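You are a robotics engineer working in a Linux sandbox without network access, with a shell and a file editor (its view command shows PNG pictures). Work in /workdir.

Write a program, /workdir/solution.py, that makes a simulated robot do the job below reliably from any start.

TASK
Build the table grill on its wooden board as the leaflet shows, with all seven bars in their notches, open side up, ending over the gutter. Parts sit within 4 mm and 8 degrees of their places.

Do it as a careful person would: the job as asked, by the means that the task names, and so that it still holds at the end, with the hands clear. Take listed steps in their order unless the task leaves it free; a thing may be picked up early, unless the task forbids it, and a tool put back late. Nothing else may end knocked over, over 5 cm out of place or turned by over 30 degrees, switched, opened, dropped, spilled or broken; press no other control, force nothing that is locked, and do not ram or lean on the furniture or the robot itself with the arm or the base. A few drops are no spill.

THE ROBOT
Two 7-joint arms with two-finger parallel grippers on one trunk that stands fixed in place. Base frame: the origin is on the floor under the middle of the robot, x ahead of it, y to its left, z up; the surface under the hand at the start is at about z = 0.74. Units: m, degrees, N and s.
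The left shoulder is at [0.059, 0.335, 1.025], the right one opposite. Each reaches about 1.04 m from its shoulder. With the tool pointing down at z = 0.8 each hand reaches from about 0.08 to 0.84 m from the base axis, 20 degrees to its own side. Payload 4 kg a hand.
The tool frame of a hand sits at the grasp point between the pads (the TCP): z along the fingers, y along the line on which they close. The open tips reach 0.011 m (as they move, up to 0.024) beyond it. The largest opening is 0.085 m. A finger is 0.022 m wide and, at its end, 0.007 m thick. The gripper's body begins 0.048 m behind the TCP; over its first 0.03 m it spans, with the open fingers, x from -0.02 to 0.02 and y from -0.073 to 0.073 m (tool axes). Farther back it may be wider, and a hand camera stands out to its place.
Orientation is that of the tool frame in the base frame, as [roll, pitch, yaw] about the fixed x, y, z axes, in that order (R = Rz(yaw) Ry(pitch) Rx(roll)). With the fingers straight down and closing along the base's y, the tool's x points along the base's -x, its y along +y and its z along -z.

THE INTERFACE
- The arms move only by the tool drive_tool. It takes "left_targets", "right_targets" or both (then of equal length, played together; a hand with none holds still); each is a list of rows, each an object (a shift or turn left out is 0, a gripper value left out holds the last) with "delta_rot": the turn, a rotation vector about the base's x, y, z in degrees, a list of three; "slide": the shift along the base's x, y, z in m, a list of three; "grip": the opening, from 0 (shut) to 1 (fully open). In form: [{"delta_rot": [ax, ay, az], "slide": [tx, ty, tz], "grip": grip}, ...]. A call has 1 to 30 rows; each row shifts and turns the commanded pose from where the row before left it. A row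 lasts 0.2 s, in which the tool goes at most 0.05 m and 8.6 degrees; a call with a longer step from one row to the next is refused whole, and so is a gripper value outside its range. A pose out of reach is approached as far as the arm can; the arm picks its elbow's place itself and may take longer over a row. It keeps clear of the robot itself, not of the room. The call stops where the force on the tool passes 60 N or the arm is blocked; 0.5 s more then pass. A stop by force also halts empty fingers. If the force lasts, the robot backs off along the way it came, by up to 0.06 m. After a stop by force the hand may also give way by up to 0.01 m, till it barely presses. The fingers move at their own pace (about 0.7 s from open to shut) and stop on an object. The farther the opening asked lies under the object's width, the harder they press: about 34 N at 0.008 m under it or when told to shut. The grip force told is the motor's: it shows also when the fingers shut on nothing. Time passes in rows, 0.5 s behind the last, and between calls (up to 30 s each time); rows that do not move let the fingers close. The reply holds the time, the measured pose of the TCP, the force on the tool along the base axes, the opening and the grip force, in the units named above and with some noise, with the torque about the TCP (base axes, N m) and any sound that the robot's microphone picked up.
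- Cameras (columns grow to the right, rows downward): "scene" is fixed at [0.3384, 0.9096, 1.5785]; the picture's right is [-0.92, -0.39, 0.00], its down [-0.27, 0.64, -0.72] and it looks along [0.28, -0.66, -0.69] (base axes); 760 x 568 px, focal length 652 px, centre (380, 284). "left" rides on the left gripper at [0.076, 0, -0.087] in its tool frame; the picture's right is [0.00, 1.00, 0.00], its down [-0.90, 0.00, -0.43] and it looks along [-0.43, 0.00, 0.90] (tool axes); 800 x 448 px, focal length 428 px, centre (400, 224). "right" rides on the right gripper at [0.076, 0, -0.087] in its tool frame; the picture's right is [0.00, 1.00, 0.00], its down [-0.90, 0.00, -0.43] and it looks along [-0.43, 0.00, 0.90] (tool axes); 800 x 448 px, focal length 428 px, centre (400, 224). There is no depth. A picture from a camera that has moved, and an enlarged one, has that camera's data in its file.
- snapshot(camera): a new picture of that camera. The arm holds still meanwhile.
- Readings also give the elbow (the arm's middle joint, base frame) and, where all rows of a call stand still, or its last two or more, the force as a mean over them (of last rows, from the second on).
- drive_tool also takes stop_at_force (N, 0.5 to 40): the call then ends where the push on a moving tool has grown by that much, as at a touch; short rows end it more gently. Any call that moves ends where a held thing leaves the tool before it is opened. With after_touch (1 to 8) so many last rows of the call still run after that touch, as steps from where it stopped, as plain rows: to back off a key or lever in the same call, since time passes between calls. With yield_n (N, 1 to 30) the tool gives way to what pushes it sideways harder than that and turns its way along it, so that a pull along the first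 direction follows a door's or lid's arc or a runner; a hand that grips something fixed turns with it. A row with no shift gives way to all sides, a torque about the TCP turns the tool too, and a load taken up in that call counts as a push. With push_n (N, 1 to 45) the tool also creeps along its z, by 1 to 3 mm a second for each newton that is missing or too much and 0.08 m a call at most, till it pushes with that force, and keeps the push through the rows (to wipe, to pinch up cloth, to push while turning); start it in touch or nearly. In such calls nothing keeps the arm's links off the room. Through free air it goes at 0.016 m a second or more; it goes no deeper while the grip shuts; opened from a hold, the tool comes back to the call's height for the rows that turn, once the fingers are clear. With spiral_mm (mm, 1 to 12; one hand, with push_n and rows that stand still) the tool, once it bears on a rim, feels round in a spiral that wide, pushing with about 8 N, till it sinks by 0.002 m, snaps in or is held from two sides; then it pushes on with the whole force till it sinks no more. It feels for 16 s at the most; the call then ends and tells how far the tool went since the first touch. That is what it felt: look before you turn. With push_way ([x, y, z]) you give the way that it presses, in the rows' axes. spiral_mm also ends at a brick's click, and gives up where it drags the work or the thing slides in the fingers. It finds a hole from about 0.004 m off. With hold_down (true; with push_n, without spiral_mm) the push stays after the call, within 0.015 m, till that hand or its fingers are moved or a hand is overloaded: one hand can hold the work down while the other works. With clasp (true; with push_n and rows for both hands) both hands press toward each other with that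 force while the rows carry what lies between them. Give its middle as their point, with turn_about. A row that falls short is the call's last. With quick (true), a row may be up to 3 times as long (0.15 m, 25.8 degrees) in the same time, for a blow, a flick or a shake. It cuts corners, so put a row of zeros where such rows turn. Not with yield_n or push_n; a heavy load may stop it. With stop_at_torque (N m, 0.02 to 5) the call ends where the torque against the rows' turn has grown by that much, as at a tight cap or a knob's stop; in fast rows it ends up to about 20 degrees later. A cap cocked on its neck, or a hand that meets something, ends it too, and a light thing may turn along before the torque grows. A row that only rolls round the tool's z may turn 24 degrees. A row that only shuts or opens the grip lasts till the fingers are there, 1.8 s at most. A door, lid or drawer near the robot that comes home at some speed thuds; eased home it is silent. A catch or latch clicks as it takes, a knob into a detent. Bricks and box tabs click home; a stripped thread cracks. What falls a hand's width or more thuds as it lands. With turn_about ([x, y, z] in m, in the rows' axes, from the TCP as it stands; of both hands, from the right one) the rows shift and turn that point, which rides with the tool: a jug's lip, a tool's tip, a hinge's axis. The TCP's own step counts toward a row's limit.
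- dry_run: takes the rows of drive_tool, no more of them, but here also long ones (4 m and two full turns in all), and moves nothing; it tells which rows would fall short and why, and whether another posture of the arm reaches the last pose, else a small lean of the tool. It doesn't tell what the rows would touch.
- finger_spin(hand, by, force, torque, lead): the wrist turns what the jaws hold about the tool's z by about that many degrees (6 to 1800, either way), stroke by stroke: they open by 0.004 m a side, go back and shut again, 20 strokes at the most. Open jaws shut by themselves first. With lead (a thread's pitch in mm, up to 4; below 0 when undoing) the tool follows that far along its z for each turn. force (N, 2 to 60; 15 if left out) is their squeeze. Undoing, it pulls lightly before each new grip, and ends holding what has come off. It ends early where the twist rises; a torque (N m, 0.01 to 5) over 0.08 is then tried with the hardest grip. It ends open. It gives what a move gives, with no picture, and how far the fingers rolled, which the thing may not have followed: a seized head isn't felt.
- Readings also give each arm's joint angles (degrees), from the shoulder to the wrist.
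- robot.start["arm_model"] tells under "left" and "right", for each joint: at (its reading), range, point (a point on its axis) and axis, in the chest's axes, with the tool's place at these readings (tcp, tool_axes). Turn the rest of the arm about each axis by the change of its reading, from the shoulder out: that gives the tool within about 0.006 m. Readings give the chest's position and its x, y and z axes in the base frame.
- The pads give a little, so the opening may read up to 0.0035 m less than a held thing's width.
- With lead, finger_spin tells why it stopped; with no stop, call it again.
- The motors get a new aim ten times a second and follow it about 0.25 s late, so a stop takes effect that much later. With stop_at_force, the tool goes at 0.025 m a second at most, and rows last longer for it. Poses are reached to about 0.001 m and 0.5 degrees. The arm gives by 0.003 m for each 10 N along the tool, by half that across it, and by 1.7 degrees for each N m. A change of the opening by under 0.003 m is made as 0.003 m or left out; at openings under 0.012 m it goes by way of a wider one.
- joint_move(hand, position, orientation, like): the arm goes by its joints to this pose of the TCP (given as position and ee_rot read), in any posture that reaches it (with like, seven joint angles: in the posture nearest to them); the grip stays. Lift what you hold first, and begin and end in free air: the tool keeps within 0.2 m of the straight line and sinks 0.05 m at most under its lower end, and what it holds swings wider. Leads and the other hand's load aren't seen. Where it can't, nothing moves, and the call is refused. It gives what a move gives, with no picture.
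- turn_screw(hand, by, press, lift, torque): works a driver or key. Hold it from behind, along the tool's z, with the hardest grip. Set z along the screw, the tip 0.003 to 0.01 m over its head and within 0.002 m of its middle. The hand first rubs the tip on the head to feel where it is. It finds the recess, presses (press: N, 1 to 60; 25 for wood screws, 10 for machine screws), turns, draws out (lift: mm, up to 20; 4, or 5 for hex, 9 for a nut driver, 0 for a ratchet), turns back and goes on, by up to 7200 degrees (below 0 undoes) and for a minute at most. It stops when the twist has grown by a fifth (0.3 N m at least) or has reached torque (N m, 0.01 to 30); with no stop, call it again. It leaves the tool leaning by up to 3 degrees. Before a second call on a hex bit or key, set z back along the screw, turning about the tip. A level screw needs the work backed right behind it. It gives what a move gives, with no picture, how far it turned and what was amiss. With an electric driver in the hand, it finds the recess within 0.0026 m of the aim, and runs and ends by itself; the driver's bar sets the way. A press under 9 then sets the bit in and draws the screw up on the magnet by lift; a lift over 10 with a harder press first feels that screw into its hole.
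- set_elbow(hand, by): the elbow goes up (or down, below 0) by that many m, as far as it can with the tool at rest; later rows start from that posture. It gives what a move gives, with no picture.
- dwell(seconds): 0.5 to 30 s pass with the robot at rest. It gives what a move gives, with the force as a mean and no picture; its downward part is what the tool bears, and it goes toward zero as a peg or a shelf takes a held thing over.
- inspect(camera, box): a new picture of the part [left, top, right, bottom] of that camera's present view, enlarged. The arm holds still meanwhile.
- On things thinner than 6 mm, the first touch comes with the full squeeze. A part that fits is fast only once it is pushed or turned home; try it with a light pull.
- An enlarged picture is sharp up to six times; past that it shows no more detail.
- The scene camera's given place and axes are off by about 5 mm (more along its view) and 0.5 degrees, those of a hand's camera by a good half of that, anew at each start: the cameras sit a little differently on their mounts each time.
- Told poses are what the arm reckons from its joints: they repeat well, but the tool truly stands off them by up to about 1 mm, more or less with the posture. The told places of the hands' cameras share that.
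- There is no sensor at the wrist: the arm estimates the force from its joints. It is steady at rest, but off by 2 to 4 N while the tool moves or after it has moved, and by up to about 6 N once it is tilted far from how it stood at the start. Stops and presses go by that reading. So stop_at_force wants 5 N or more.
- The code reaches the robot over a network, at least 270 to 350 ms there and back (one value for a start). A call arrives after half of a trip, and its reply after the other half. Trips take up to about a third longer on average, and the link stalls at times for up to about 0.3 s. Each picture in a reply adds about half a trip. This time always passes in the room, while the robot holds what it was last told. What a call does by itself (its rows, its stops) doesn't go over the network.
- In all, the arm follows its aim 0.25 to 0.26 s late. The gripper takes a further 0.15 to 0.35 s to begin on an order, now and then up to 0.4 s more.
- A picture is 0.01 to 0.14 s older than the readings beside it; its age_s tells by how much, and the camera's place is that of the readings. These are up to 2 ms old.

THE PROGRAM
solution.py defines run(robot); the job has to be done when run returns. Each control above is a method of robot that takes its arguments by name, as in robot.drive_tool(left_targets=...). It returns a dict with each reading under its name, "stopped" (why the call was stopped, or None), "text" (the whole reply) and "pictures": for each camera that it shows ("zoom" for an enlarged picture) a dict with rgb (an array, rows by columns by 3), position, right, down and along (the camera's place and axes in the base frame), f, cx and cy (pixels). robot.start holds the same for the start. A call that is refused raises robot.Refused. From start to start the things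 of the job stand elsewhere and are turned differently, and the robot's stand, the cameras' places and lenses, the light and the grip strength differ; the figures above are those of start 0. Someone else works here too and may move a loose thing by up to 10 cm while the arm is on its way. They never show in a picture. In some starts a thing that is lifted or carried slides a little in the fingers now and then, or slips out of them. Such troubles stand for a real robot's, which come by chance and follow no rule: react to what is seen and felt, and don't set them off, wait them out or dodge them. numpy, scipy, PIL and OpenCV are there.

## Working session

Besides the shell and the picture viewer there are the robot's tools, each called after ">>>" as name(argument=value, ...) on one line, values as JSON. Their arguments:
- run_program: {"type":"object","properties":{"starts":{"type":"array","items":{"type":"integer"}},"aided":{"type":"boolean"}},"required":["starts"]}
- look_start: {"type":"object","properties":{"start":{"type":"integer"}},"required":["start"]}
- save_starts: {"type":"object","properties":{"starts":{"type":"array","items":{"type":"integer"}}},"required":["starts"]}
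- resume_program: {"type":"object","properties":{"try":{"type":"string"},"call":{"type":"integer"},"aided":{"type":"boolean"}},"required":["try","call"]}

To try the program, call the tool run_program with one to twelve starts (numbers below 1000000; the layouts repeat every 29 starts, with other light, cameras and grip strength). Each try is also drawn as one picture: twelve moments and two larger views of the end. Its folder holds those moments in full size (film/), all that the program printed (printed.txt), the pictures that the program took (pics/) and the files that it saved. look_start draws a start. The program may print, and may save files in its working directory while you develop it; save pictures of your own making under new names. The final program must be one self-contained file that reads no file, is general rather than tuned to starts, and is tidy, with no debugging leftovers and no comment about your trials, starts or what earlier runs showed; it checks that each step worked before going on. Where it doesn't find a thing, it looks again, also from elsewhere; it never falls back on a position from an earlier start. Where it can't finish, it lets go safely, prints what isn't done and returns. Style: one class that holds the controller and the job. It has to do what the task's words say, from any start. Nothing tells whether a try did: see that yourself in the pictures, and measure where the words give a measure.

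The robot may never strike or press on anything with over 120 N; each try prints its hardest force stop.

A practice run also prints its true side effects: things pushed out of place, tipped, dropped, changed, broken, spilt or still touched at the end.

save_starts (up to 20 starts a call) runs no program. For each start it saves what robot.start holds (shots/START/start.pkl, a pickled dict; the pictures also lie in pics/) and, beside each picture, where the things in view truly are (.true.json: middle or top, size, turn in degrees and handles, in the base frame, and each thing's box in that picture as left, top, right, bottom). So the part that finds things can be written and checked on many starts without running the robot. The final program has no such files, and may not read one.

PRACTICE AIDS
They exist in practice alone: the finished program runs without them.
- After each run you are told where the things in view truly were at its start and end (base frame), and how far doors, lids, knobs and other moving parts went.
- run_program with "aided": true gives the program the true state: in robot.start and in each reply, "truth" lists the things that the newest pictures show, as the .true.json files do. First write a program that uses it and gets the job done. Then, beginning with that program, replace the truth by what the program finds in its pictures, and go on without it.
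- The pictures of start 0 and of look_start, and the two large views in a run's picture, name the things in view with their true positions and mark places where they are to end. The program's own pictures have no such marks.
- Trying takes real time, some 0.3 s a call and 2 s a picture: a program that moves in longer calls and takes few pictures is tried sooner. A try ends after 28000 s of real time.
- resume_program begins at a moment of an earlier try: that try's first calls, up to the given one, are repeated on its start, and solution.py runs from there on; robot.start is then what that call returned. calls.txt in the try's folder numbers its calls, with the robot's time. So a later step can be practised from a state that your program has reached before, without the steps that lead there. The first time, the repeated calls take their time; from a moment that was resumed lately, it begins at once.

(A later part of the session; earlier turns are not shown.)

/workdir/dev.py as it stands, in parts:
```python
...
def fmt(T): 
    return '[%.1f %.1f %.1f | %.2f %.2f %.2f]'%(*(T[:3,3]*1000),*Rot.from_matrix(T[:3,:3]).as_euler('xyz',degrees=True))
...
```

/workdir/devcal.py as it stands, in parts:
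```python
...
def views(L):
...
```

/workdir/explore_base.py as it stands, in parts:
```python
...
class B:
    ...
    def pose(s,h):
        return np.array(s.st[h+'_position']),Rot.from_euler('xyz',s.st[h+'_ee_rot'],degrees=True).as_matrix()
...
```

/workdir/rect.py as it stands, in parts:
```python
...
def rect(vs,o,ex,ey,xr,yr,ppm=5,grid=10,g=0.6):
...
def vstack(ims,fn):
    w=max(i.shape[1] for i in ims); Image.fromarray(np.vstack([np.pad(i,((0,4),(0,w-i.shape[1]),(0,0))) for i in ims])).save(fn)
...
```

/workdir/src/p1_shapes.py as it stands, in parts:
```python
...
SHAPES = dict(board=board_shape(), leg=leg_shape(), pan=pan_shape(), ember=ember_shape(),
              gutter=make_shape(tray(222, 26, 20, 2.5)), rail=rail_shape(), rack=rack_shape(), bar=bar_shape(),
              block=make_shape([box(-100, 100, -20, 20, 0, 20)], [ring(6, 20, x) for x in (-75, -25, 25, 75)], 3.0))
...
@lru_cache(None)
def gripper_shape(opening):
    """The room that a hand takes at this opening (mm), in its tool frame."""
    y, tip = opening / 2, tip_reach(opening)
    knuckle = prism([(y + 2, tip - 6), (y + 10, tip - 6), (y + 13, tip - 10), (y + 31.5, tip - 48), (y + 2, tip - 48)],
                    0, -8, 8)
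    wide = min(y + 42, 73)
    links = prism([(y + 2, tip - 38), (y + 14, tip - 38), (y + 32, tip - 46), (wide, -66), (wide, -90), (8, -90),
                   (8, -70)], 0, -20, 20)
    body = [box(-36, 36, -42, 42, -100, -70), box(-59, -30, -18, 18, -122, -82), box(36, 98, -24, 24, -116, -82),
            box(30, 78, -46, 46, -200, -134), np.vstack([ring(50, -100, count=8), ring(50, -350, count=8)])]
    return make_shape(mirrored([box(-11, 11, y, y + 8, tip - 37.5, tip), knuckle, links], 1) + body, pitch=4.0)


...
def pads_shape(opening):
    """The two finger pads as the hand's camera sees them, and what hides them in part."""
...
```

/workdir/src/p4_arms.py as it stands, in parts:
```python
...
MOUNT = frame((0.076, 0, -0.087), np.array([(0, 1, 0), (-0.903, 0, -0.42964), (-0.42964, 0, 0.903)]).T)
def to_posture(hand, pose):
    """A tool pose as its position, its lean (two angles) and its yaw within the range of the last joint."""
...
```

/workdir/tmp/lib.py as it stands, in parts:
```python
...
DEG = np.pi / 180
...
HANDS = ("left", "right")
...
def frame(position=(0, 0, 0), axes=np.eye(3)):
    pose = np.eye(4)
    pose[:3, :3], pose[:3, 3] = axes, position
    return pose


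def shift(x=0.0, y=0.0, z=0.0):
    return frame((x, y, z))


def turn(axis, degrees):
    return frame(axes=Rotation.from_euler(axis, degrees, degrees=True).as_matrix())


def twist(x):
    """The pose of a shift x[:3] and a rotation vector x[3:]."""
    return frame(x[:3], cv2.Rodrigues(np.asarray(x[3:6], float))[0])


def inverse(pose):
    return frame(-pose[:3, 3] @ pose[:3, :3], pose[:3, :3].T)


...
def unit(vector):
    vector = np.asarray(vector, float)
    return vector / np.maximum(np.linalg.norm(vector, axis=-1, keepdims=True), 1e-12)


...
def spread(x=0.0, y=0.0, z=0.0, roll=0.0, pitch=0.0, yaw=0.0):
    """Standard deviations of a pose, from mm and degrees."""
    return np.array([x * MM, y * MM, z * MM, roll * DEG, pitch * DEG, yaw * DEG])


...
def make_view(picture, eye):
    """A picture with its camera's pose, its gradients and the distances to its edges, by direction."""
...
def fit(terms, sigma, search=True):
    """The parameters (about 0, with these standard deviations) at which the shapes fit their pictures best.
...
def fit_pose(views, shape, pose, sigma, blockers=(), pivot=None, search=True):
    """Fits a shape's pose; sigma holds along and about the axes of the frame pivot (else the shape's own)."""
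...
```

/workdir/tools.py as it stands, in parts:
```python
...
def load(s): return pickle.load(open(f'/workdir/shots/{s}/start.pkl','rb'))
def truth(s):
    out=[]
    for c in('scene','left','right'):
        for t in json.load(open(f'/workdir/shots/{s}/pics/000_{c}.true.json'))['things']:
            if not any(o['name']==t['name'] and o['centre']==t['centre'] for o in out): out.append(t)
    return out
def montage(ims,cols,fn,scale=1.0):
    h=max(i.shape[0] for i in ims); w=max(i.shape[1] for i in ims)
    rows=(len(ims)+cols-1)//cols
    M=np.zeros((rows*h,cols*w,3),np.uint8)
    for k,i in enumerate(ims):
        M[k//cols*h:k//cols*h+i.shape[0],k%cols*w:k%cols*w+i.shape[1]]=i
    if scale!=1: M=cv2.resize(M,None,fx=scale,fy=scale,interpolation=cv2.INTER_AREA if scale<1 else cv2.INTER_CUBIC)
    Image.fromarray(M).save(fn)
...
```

```bash
cd /workdir
cat > tmp/t1.py <<'E'
from dev import *
for s in range(15):
    S=load(s)
    for h in HANDS:
        T=frame(S[h+'_position'],Rot.from_euler('xyz',S[h+'_ee_rot'],degrees=True).as_matrix())
        print(s,h[0],np.round(to_posture(h,T),2)[[0,1,2,5]],S[h+'_joint angles'],end=' ')
    print()
E
./py tmp/t1.py; cat runs/006_start4/calls.txt | head -5; ls runs/006_start4
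```

```text
0 l [ 0.51  0.18  1.01 -0.1 ] [-12.0, 33.1, -51.1, 80.7, 25.6, 78.3, 140.4] 0 r [  0.51  -0.19   1.02 360.  ] [-12.2, 32.4, -50.8, 80.4, 24.9, 78.9, 141.1] 
1 l [ 0.42  0.19  1.08 -0.  ] [3.4, 12.1, -23.0, 87.2, 4.8, 81.7, 153.3] 1 r [  0.51  -0.19   1.04 360.  ] [-11.8, 29.7, -48.3, 77.7, 21.9, 82.1, 144.3] 
2 l [0.45 0.09 1.05 0.  ] [17.4, 22.7, -21.7, 78.5, 8.3, 80.4, 141.1] 2 r [  0.47  -0.27   1.08 359.9 ] [-35.2, 31.1, -74.7, 81.6, 30.1, 89.6, 142.5] 
3 l [ 0.53  0.14  0.98 -0.  ] [3.0, 33.4, -33.5, 78.0, 18.4, 74.1, 142.9] 3 r [  0.49  -0.24   1.06 360.  ] [-27.6, 31.4, -66.9, 81.5, 28.8, 85.6, 141.7] 
4 l [ 0.53  0.14  1.02 -0.  ] [0.9, 32.8, -38.6, 72.7, 20.0, 81.1, 142.0] 4 r [  0.55  -0.34   1.01 359.9 ] [30.1, 31.8, 53.2, 81.4, -25.5, 79.2, -156.4] 
5 l [ 0.51  0.18  0.98 -0.  ] [0.2, 28.7, -28.4, 84.2, 14.0, 70.6, 149.7] 5 r [  0.49  -0.24   1.01 360.  ] [-26.8, 32.7, -63.3, 88.5, 29.6, 77.3, 140.6] 
6 l [ 0.53  0.1   1.   -0.  ] [9.7, 35.4, -30.5, 70.5, 17.3, 78.6, 141.2] 6 r [  0.47  -0.28   1.01 359.9 ] [-40.7, 40.1, -83.9, 93.0, 40.1, 83.7, 133.3] 
7 l [0.48 0.25 1.01 0.  ] [-10.9, 20.6, -29.3, 90.1, 10.4, 72.0, 159.9] 7 r [  0.52  -0.15   1.02 360.  ] [-3.3, 32.4, -42.1, 76.1, 21.5, 79.5, 141.9] 
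8 l [ 0.54  0.09  1.   -0.  ] [10.9, 35.4, -29.3, 69.2, 16.7, 79.5, 141.4] 8 r [  0.52  -0.41   1.   360.1 ] [31.3, 37.7, 72.0, 86.0, -36.0, 82.3, -138.1] 
9 l [ 0.51  0.18  1.03 -0.  ] [-4.8, 29.0, -38.6, 77.6, 17.9, 79.5, 146.4] 9 r [  0.5   -0.21   1.04 360.  ] [-21.4, 32.9, -62.2, 81.0, 28.9, 83.1, 139.7] 
10 l [0.52 0.27 1.02 0.  ] [-31.8, 40.8, -74.0, 82.0, 39.1, 85.9, 139.3] 10 r [  0.42  -0.18   1.09 360.  ] [-20.5, 19.2, -59.2, 85.8, 16.5, 84.3, 141.1] 
11 l [0.45 0.09 1.09 0.  ] [17.6, 21.9, -21.9, 72.4, 8.0, 87.1, 141.6] 11 r [  0.5   -0.41   1.05 360.  ] [31.0, 29.0, 67.2, 83.2, -26.6, 85.2, -144.3] 
12 l [ 0.52  0.28  1.01 -0.  ] [-25.9, 33.4, -55.0, 82.7, 27.5, 78.0, 149.7] 12 r [  0.45  -0.1    1.03 360.  ] [10.2, 23.4, -30.2, 83.3, 11.9, 76.4, 138.8] 
13 l [0.53 0.12 1.01 0.  ] [1.2, 35.2, -41.1, 73.3, 22.7, 79.5, 139.0] 13 r [  0.49  -0.24   0.98 360.  ] [-22.8, 31.0, -55.0, 90.8, 26.3, 72.1, 143.3] 
14 l [0.52 0.15 0.99 0.  ] [3.4, 31.0, -28.9, 80.1, 15.1, 72.8, 146.7] 14 r [  0.53  -0.36   1.01 360.  ] [31.5, 31.2, 57.7, 85.1, -26.6, 78.2, -152.1] 
1 2.5 s drive_tool
2 2.9 s snapshot
3 3.3 s snapshot
4 4.6 s drive_tool
5 4.9 s snapshot
calls.txt
film
film.png
pics
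printed.txt
solution.py
views.pkl
```

```bash
cd /workdir
cat > tmp/t1.py <<'E'
from dev import *
L=pickle.load(open('runs/006_start5/views.pkl','rb'))
montage([v['rgb'] for v in L if v['tag']=='survey'],2,'tmp/m1.png',1.0)
E
./py tmp/t1.py
```

```text
(no output)
```

View /workdir/tmp/m1.png

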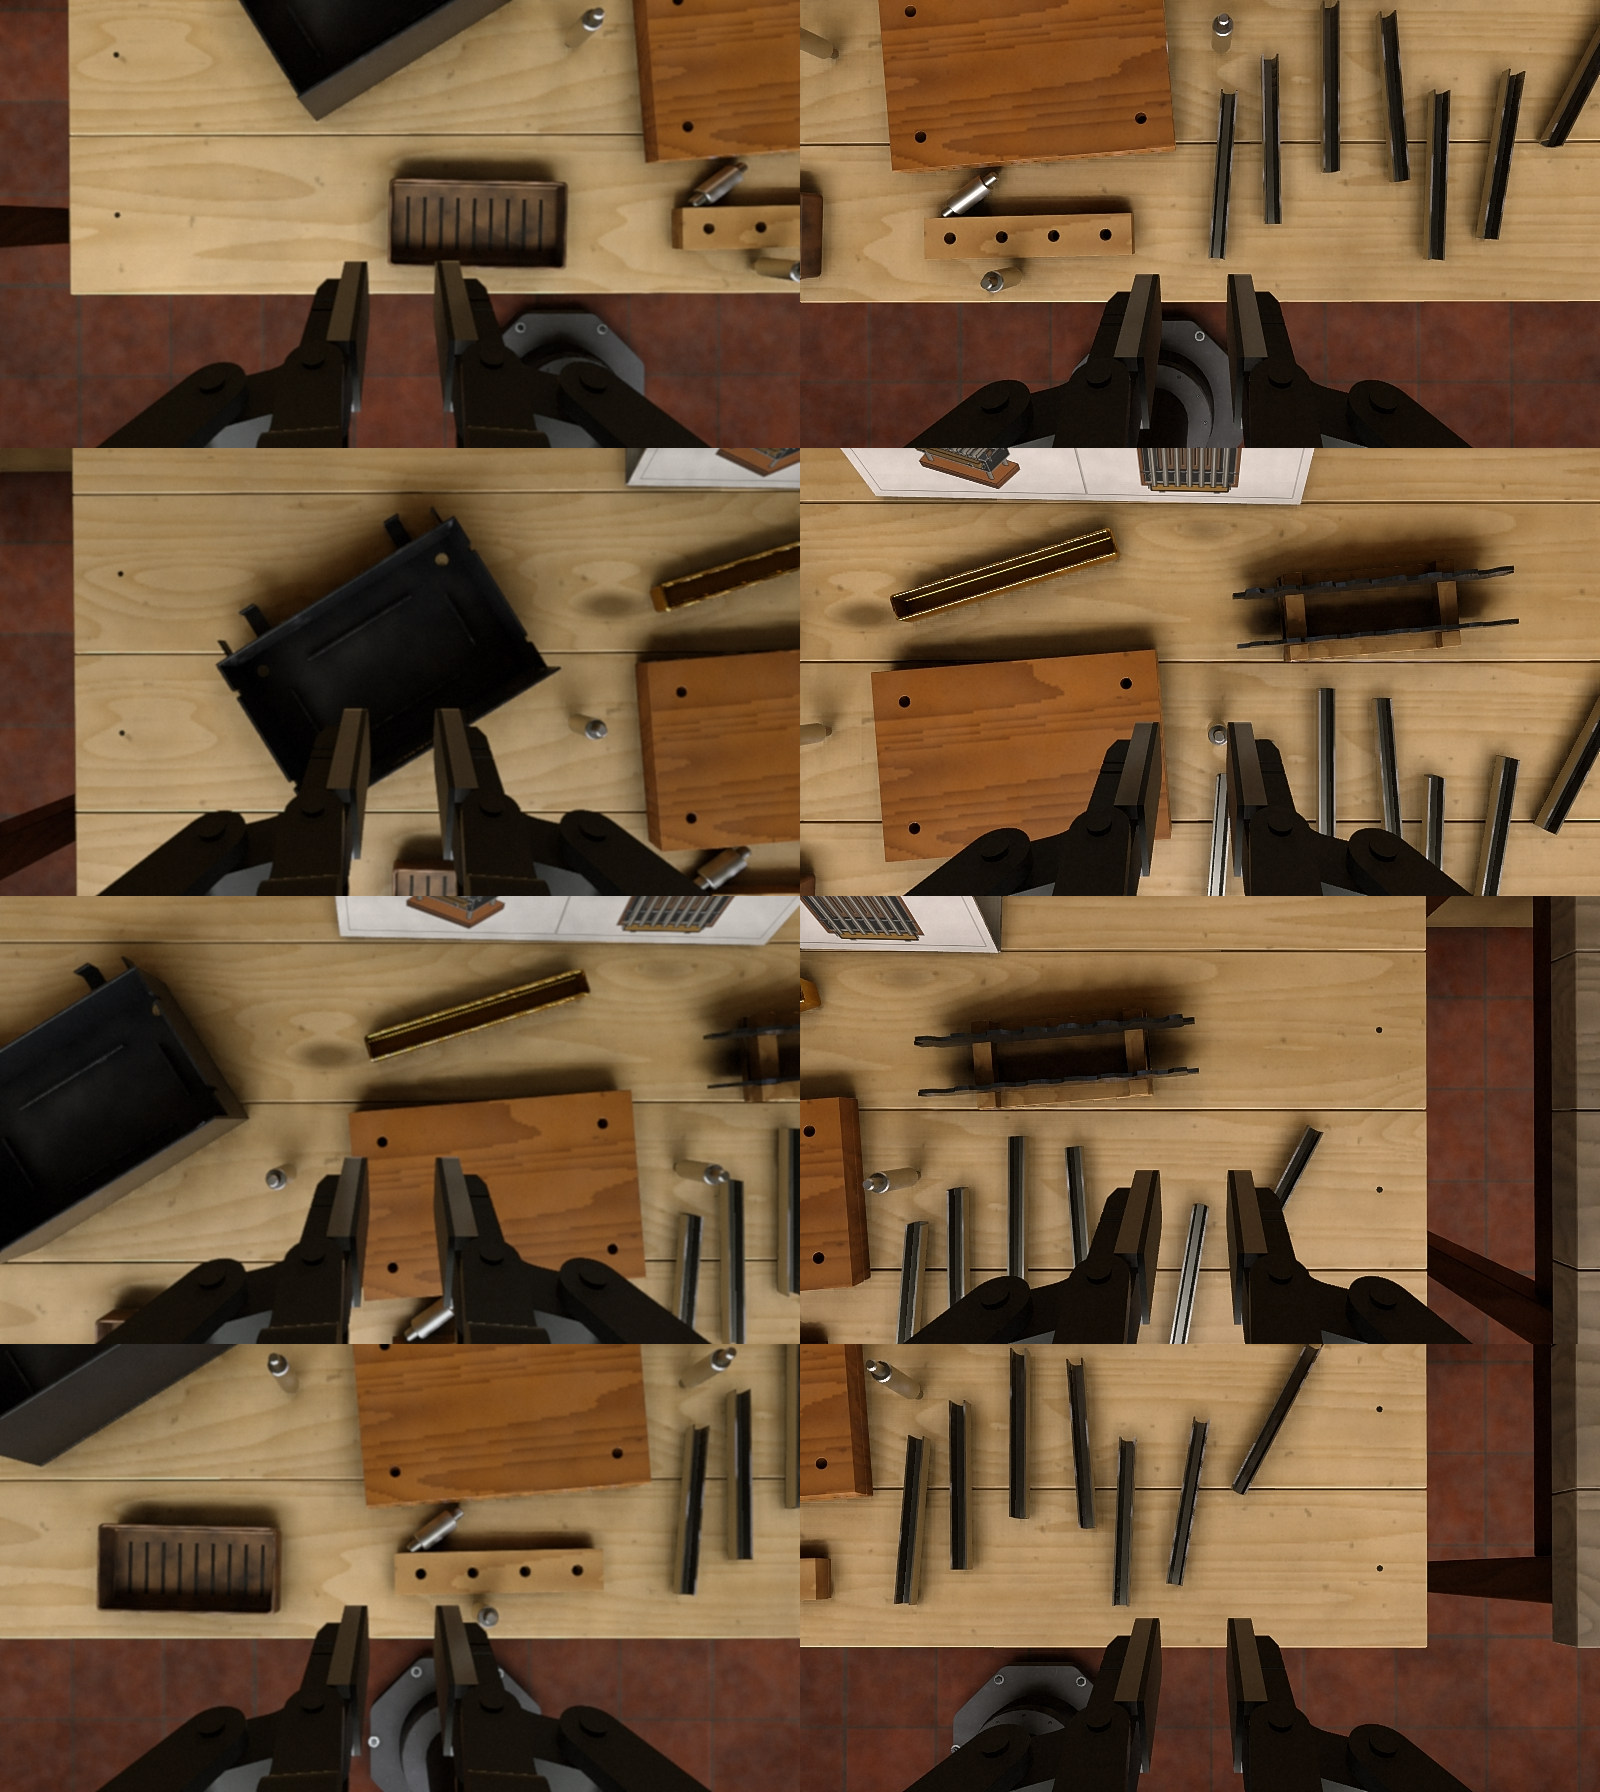

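```bash
cd /workdir && cat >> dev.py <<'E'
KIND={'wooden grill board':'board','steel grill leg':'leg','black fire pan':'pan','brown ember pan':'ember','brass grease gutter':'gutter','notched rail':'rail','steel channel bar':'bar'}
def true_things(s):
    out=[]
    for t in truth(s):
        k=KIND[t['name']]; c=np.array(t['centre']); T=turn('z',t['yaw']+(90 if k=='bar' else 0)); T[:3,3]=c
        if k=='leg':
            if c[2]<0.76: T=T@turn('y',90)
        else: T[2,3]=t['foot_top_z'][0]
        if k=='pan': T=T@shift(0,0.016,0)
        out.append((k,T))
    return out
E
cat > tmp/t1.py <<'E'
from dev import *
for s in (0,1,2,3,5,6,7,9,10):
    L=pickle.load(open(f'runs/006_start{s}/views.pkl','rb')); B0=[T for k,T in true_things(s) if k=='board'][0]
    for h in HANDS:
        Vs=[v for v in L if v['h']==h]; views=[make_view(v,MOUNT) for v in Vs]
        def term(i):
            S,B=pads_shape(round(Vs[i]['w'],1)); return (views[i],S,lambda x:inverse(MOUNT)@twist(x),[])
        P=np.eye(4)
        def fing(idx,P,sig,search):
            terms=[]
            for i in idx:
                S,B=pads_shape(round(Vs[i]['w'],1)); terms.append((views[i],S,lambda x:inverse(MOUNT)@P@twist(x),[(B,P)]))
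            x,q,n=fit(terms,sig,search); return P@twist(x),q
        P,q=fing([0,1,2],P,spread(4,3,4,.3,.3,.3),True)
        P,q=fing([0,1,2,3,4,6],P,spread(4,3,4,.5,.5,.5),False)
        E=inverse(P)@MOUNT
        out=[]
        for v,w in zip(views,Vs): v.eye=w['tool']@E; v.blockers=[(gripper_shape(round(w['w'])),w['tool'])]
        for i in (3 if h=='left' else 2,4 if h=='left' else 1,5,6):
            f=fit_pose([views[i]],SHAPES['board'],B0,spread(3,3,3,.4,.4,1)); out.append(fmt(inverse(frame(B0[:3,3]))@f.pose@inverse(frame(axes=B0[:3,:3])))+'%.2f'%f.quality)
        B=fit_pose(views[1:],SHAPES['board'],B0,spread(3,3,0,0,0,1)).pose
        terms=[(v,SHAPES['board'],lambda x,w=w:inverse(w['tool']@twist(np.r_[0,0,0,x[:3]])@E)@B@twist([x[3],x[4],0,0,0,x[5]]),[]) for v,w in zip(views[1:],Vs[1:])]
        x,q2,n=fit(terms,np.array([.5*DEG]*3+[.002,.002,.5*DEG]),True)
        print(s,h[0],fmt(inverse(MOUNT)@E),'%.2f'%q,'bias',np.round(x[:3]/DEG,2),'%.2f'%q2,fmt(inverse(frame(B0[:3,3]))@B@twist([x[3],x[4],0,0,0,x[5]])@inverse(frame(axes=B0[:3,:3]))))
        if s<2: print('    ',*out)
E
./py tmp/t1.py
```

```text
0 l [1.1 -2.6 6.2 | 0.10 0.28 0.09] 0.84 bias [-0.04 -0.07 -0.08] 0.73 [0.8 -0.0 0.0 | 0.00 0.00 -0.39]
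     [1.2 0.6 -1.4 | 0.00 -0.24 -0.36]0.80 [1.6 0.5 -0.8 | -0.10 0.09 -0.33]0.68 [1.5 0.1 -1.8 | 0.03 0.16 -0.44]0.87 [1.1 -0.7 -1.4 | 0.04 0.04 -0.43]0.81
0 r [0.1 -2.5 4.3 | 0.36 -0.16 0.08] 0.86 bias [0. 0. 0.] 0.00 [0.0 0.0 0.0 | 0.00 0.00 0.00]
     [0.0 0.0 0.0 | 0.00 0.00 0.00]0.00 [0.0 0.0 0.0 | 0.00 0.00 0.00]0.00 [0.0 0.0 0.0 | 0.00 0.00 0.00]0.00 [0.0 0.0 0.0 | 0.00 0.00 0.00]0.00
1 l [-1.6 -1.4 -7.4 | 0.18 0.12 -0.15] 0.83 bias [0. 0. 0.] 0.00 [0.0 0.0 0.0 | 0.00 0.00 0.00]
     [0.0 0.0 0.0 | 0.00 0.00 0.00]0.00 [0.0 0.0 0.0 | 0.00 0.00 0.00]0.00 [0.0 0.0 0.0 | 0.00 0.00 0.00]0.00 [0.0 0.0 0.0 | 0.00 0.00 0.00]0.00
1 r [-2.8 -2.4 3.4 | -0.00 0.10 0.17] 0.85 bias [0. 0. 0.] 0.00 [0.0 0.0 0.0 | 0.00 0.00 0.00]
     [0.0 0.0 0.0 | 0.00 0.00 0.00]0.00 [0.0 0.0 0.0 | 0.00 0.00 0.00]0.00 [0.0 0.0 0.0 | 0.00 0.00 0.00]0.00 [0.0 0.0 0.0 | 0.00 0.00 0.00]0.00
2 l [1.4 -1.4 -0.0 | 0.41 -0.20 0.17] 0.87 bias [0. 0. 0.] 0.00 [0.0 0.0 0.0 | 0.00 0.00 0.00]
2 r [0.0 3.7 1.4 | 0.68 -0.19 -0.00] 0.87 bias [0. 0. 0.] 0.00 [0.0 0.0 0.0 | 0.00 0.00 0.00]
3 l [-0.9 -2.4 -4.9 | -0.06 0.21 -0.20] 0.84 bias [0. 0. 0.] 0.00 [0.0 0.0 0.0 | 0.00 0.00 0.00]
3 r [-2.7 -1.6 2.6 | 0.05 0.30 -0.24] 0.82 bias [0. 0. 0.] 0.00 [0.0 0.0 0.0 | 0.00 0.00 0.00]
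5 l [-0.5 1.1 1.3 | -0.14 -0.02 0.04] 0.85 bias [0. 0. 0.] 0.00 [0.0 0.0 0.0 | 0.00 0.00 0.00]
5 r [2.5 -1.1 2.1 | 0.52 -0.26 0.08] 0.85 bias [0. 0. 0.] 0.00 [0.0 0.0 0.0 | 0.00 0.00 0.00]
6 l [1.3 0.8 2.6 | -0.04 0.00 -0.22] 0.81 bias [0. 0. 0.] 0.00 [0.0 0.0 0.0 | 0.00 0.00 0.00]
6 r [0.9 0.2 4.3 | -0.18 0.11 0.12] 0.83 bias [0. 0. 0.] 0.00 [0.0 0.0 0.0 | 0.00 0.00 0.00]
7 l [-1.3 -0.2 0.6 | 0.14 -0.11 -0.14] 0.86 bias [0. 0. 0.] 0.00 [0.0 0.0 0.0 | 0.00 0.00 0.00]
7 r [-3.1 1.8 -6.0 | 0.46 -0.07 -0.02] 0.83 bias [0. 0. 0.] 0.00 [0.0 0.0 0.0 | 0.00 0.00 0.00]
9 l [0.5 -1.2 3.4 | -0.04 0.09 -0.09] 0.85 bias [0. 0. 0.] 0.00 [0.0 0.0 0.0 | 0.00 0.00 -0.00]
9 r [0.3 2.1 5.4 | -0.10 0.00 0.08] 0.83 bias [0. 0. 0.] 0.00 [0.0 0.0 0.0 | 0.00 0.00 -0.00]
10 l [-0.0 -0.7 4.1 | 0.44 0.04 0.23] 0.87 bias [0. 0. 0.] 0.00 [0.0 0.0 0.0 | 0.00 0.00 0.00]
10 r [-0.3 0.9 -3.1 | 0.20 -0.08 -0.00] 0.89 bias [0. 0. 0.] 0.00 [0.0 0.0 0.0 | 0.00 0.00 0.00]
```

```bash
cd /workdir && python3 - <<'E'
p='src/p1_shapes.py'; s=open(p).read()
s=s.replace('''def gripper_shape(opening):
    """The room that a hand takes at this opening (mm), in its tool frame."""''','''def gripper_shape(opening, whole=True):
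    """The room that a hand (or only its fingers) takes at this opening (mm), in its tool frame."""''')
s=s.replace("knuckle, links], 1) + body, pitch=4.0)","knuckle, links], 1) + body * whole, pitch=4.0)")
open(p,'w').write(s)
E
sed -i "s/gripper_shape(round(w\['w'\]))/gripper_shape(round(w['w']),False)/" tmp/t1.py; ./py tmp/t1.py
```

```text
0 l [1.1 -2.6 6.2 | 0.10 0.28 0.09] 0.84 bias [-0.04 -0.07 -0.08] 0.73 [0.8 -0.0 0.0 | 0.00 0.00 -0.39]
     [1.2 0.6 -1.4 | 0.00 -0.24 -0.36]0.80 [1.6 0.5 -0.8 | -0.10 0.09 -0.33]0.68 [1.5 0.1 -1.8 | 0.03 0.16 -0.44]0.87 [1.1 -0.7 -1.4 | 0.04 0.04 -0.43]0.81
0 r [0.1 -2.5 4.3 | 0.36 -0.16 0.08] 0.86 bias [ 0.12 -0.5   0.18] 0.68 [-0.3 -0.3 0.0 | 0.00 0.00 -0.51]
     [1.7 -0.2 -2.7 | 0.06 -0.32 -0.32]0.73 [2.9 -0.3 -2.0 | 0.08 -0.08 -0.28]0.58 [0.2 0.7 -2.7 | 0.10 0.08 -0.34]0.82 [0.2 -1.7 -3.4 | -0.19 0.17 -0.31]0.91
1 l [-1.6 -1.4 -7.4 | 0.19 0.12 -0.15] 0.83 bias [ 0.02 -0.12 -0.01] 0.81 [0.4 0.2 0.0 | 0.00 0.00 0.17]
     [1.2 0.3 -0.4 | 0.15 0.21 0.20]0.91 [1.9 -0.7 0.3 | -0.04 -0.11 0.08]0.80 [0.4 -0.2 -0.0 | -0.31 0.01 0.11]0.85 [0.3 0.9 0.4 | 0.23 0.04 0.25]0.93
1 r [-2.8 -2.4 3.4 | -0.00 0.10 0.17] 0.85 bias [ 0.03 -0.34  0.11] 0.82 [-0.3 0.5 0.0 | 0.00 0.00 -0.08]
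     [1.3 0.4 -1.7 | 0.03 -0.06 0.09]0.87 [2.0 1.4 -1.1 | 0.30 -0.21 0.17]0.74 [-0.7 1.4 0.3 | 0.36 0.01 0.20]0.95 [-0.6 -0.6 -0.5 | -0.43 -0.05 0.09]0.88
2 l [1.4 -1.4 -0.0 | 0.41 -0.20 0.17] 0.87 bias [ 0.01 -0.5   0.1 ] 0.84 [-0.8 -0.5 0.0 | 0.00 0.00 -0.55]
2 r [0.0 3.7 1.4 | 0.68 -0.19 -0.00] 0.87 bias [-0.01 -0.55 -0.25] 0.74 [-1.3 -1.5 0.0 | 0.00 0.00 -0.39]
3 l [-0.9 -2.4 -4.9 | -0.06 0.21 -0.20] 0.84 bias [ 0.    0.01 -0.07] 0.82 [0.6 -0.2 0.0 | 0.00 0.00 0.48]
3 r [-2.7 -1.6 2.6 | 0.05 0.30 -0.24] 0.82 bias [-0.01 -0.29  0.03] 0.78 [0.9 -0.8 0.0 | 0.00 0.00 0.50]
5 l [-0.5 1.1 1.3 | -0.14 -0.02 0.04] 0.85 bias [-0.02 -0.3   0.04] 0.79 [0.3 -0.0 0.0 | 0.00 0.00 -0.24]
5 r [2.5 -1.1 2.1 | 0.52 -0.26 0.08] 0.85 bias [ 0.07 -0.35 -0.06] 0.72 [-1.4 -0.2 0.0 | 0.00 0.00 -0.37]
6 l [1.3 0.8 2.6 | -0.04 0.00 -0.22] 0.81 bias [0.   0.1  0.05] 0.74 [-2.6 -0.5 0.0 | 0.00 0.00 -0.33]
6 r [0.9 0.2 4.3 | -0.18 0.11 0.12] 0.83 bias [-0.02 -0.21  0.05] 0.75 [-0.8 0.0 0.0 | 0.00 0.00 -0.35]
7 l [-1.3 -0.2 0.6 | 0.14 -0.11 -0.14] 0.86 bias [ 0.06 -0.26 -0.03] 0.84 [-0.2 0.5 0.0 | 0.00 0.00 0.51]
7 r [-3.1 1.8 -6.0 | 0.46 -0.07 -0.02] 0.83 bias [ 0.   -0.46 -0.04] 0.79 [-0.2 -0.1 0.0 | 0.00 0.00 0.50]
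9 l [0.5 -1.2 3.4 | -0.04 0.09 -0.09] 0.85 bias [ 0.01  0.09 -0.  ] 0.81 [0.6 -0.2 0.0 | 0.00 0.00 0.07]
9 r [0.3 2.1 5.4 | -0.10 0.00 0.08] 0.83 bias [-0.11 -0.22  0.09] 0.74 [0.6 0.0 0.0 | 0.00 0.00 -0.07]
10 l [-0.0 -0.7 4.1 | 0.44 0.04 0.23] 0.87 bias [ 0.04 -0.36 -0.12] 0.80 [-0.3 0.6 0.0 | 0.00 0.00 0.09]
10 r [-0.3 0.9 -3.1 | 0.20 -0.08 -0.00] 0.89 bias [ 0.01 -0.12 -0.  ] 0.82 [-0.2 0.7 0.0 | 0.00 0.00 -0.07]
```

```bash
cd /workdir && cat > tmp/t1.py <<'E'
from dev import *
from rect import rect,vstack
ims=[]
for s,yc,xc in((5,0.04,0.46),(9,0.13,0.43),(3,0.0,0.44)):
    L=pickle.load(open(f'runs/006_start{s}/views.pkl','rb')); Vs=[v for v in L if v['h']=='left']; views=[make_view(v,MOUNT) for v in Vs]
    S,B=pads_shape(20.0); P=fit_pose(views[1:4],S,np.eye(4),spread(4,3,4,.2,.2,.2),[(B,np.eye(4))]).pose
    v=dict(Vs[4]); E=v['tool']@inverse(P)@MOUNT; v['cc'],v['Cc']=E[:3,3],E[:3,:3]
    ims.append(rect([v],(xc,yc,0.76),(0,-1,0),(1,0,0),(-140,140),(-50,50),5,10))
vstack(ims,'tmp/m1.png')
montage([load(s)['pictures']['scene']['rgb'] for s in(1,3,6,8,9,12)],3,'tmp/m2.png',.85)
E
./py tmp/t1.py
```

```text
(no output)
```

View /workdir/tmp/m1.png

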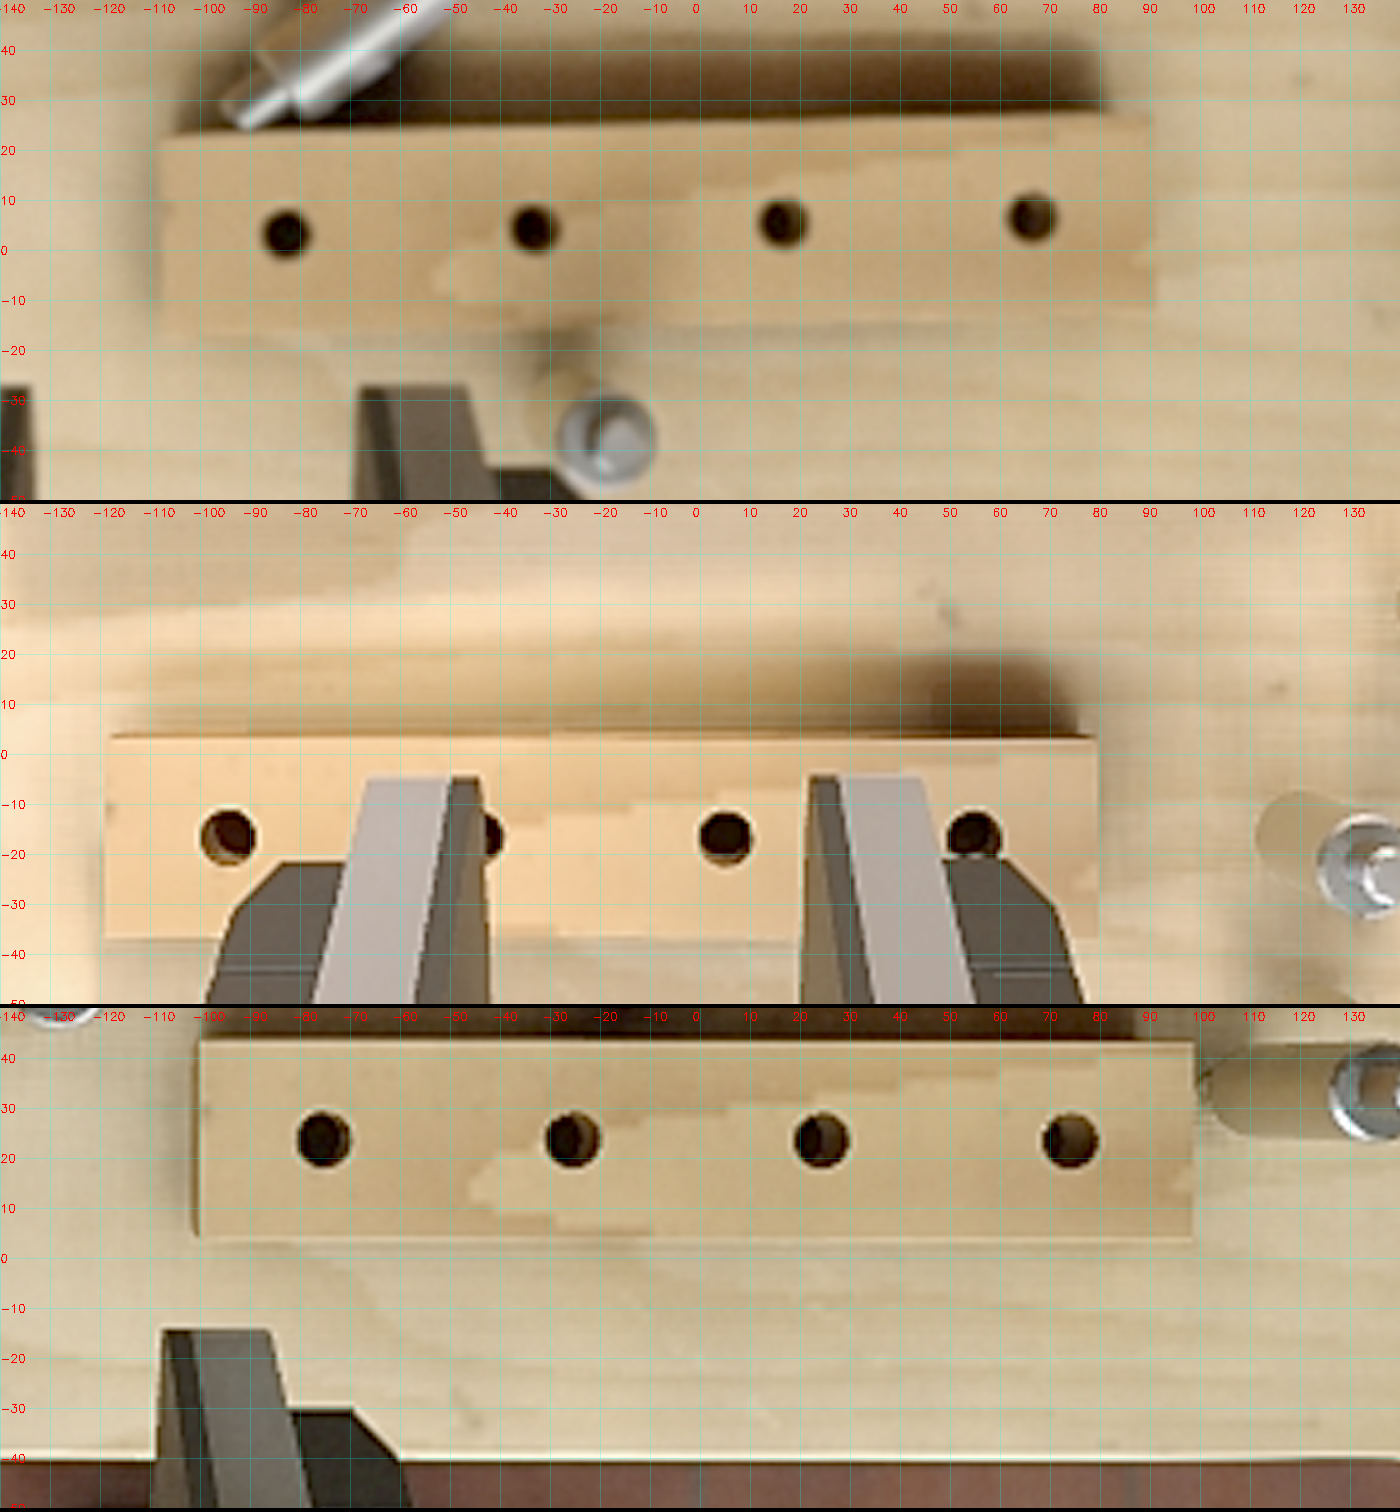

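View /workdir/tmp/m2.png

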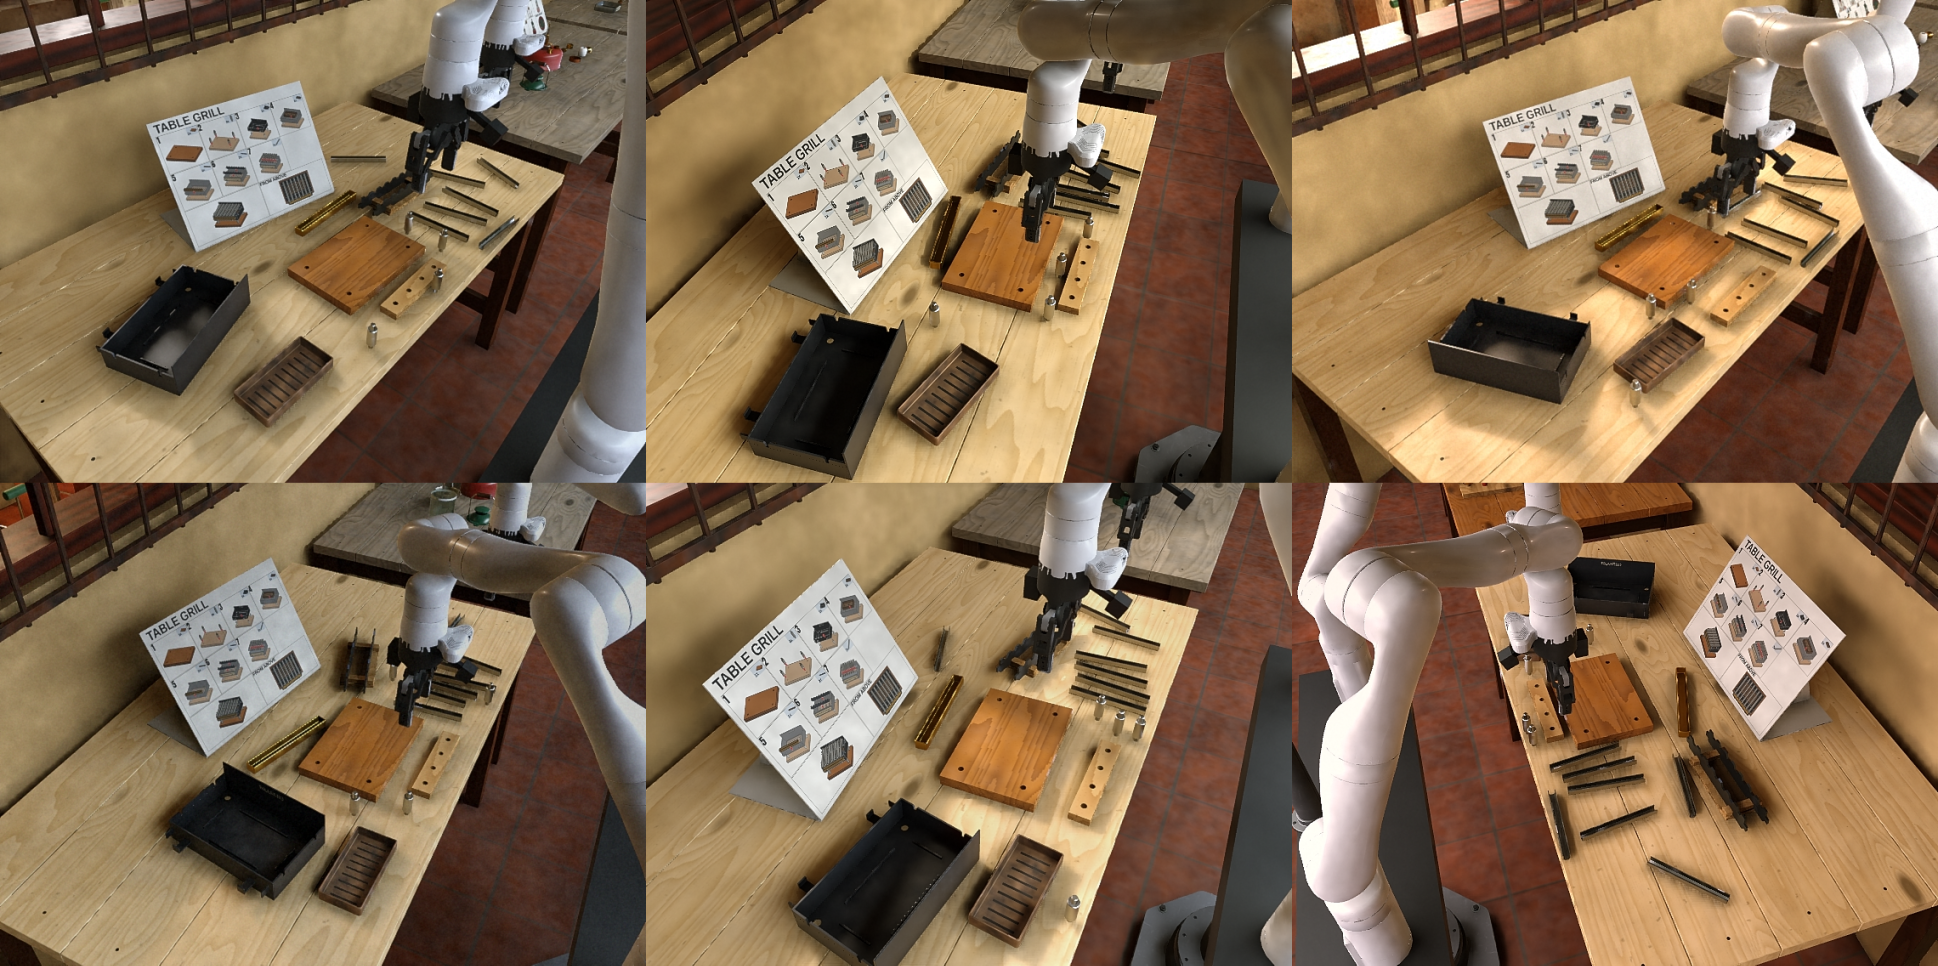

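```bash
cd /workdir && cat > tmp/t1.py <<'E'
from dev import *
C={1:((195,251),(338,196),(301,81),(146,124)),3:((853-646,314),(948-646,187),(882-646,76),(752-646,185)),6:((1527-1292,248),(1665-1292,188),(1630-1292,76),(1481-1292,122)),8:((210,757-483),(320,665-483),(271,558-483),(138,634-483)),9:((817-646,820-483),(918-646,675-483),(836-646,559-483),(702-646,685-483))}
for s,c in C.items():
    P=load(s)['pictures']['scene']; o=np.array(P['position']); R=np.c_[P['right'],P['down'],P['along']]
    d=[R@[(u/.85-P['cx'])/P['f'],(v/.85-P['cy'])/P['f'],1] for u,v in c]
    a,b=[o+r*(0.743-o[2])/r[2] for r in d[:2]]; e=unit(b-a)
    t1=o+d[2]*((b-o)@e)/(d[2]@e); t0=o+d[3]*((a-o)@e)/(d[3]@e)
    print(s,a.round(3),b.round(3),np.linalg.norm(b-a).round(3),(t0-a).round(3),(t1-b).round(3))
E
./py tmp/t1.py
```

```text
1 [0.928 0.335 0.743] [ 0.822 -0.061  0.743] 0.41 [ 0.171 -0.046  0.25 ] [ 0.165 -0.044  0.261]
3 [0.846 0.239 0.743] [ 0.828 -0.2    0.743] 0.439 [ 0.157 -0.006  0.259] [ 0.153 -0.006  0.259]
6 [0.983 0.205 0.743] [ 0.892 -0.215  0.743] 0.429 [ 0.15  -0.032  0.262] [ 0.148 -0.032  0.262]
8 [0.966 0.144 0.743] [ 0.905 -0.272  0.743] 0.421 [ 0.156 -0.023  0.259] [ 0.142 -0.021  0.259]
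9 [0.825 0.443 0.743] [0.867 0.007 0.743] 0.438 [0.144 0.014 0.264] [0.166 0.016 0.255]
```

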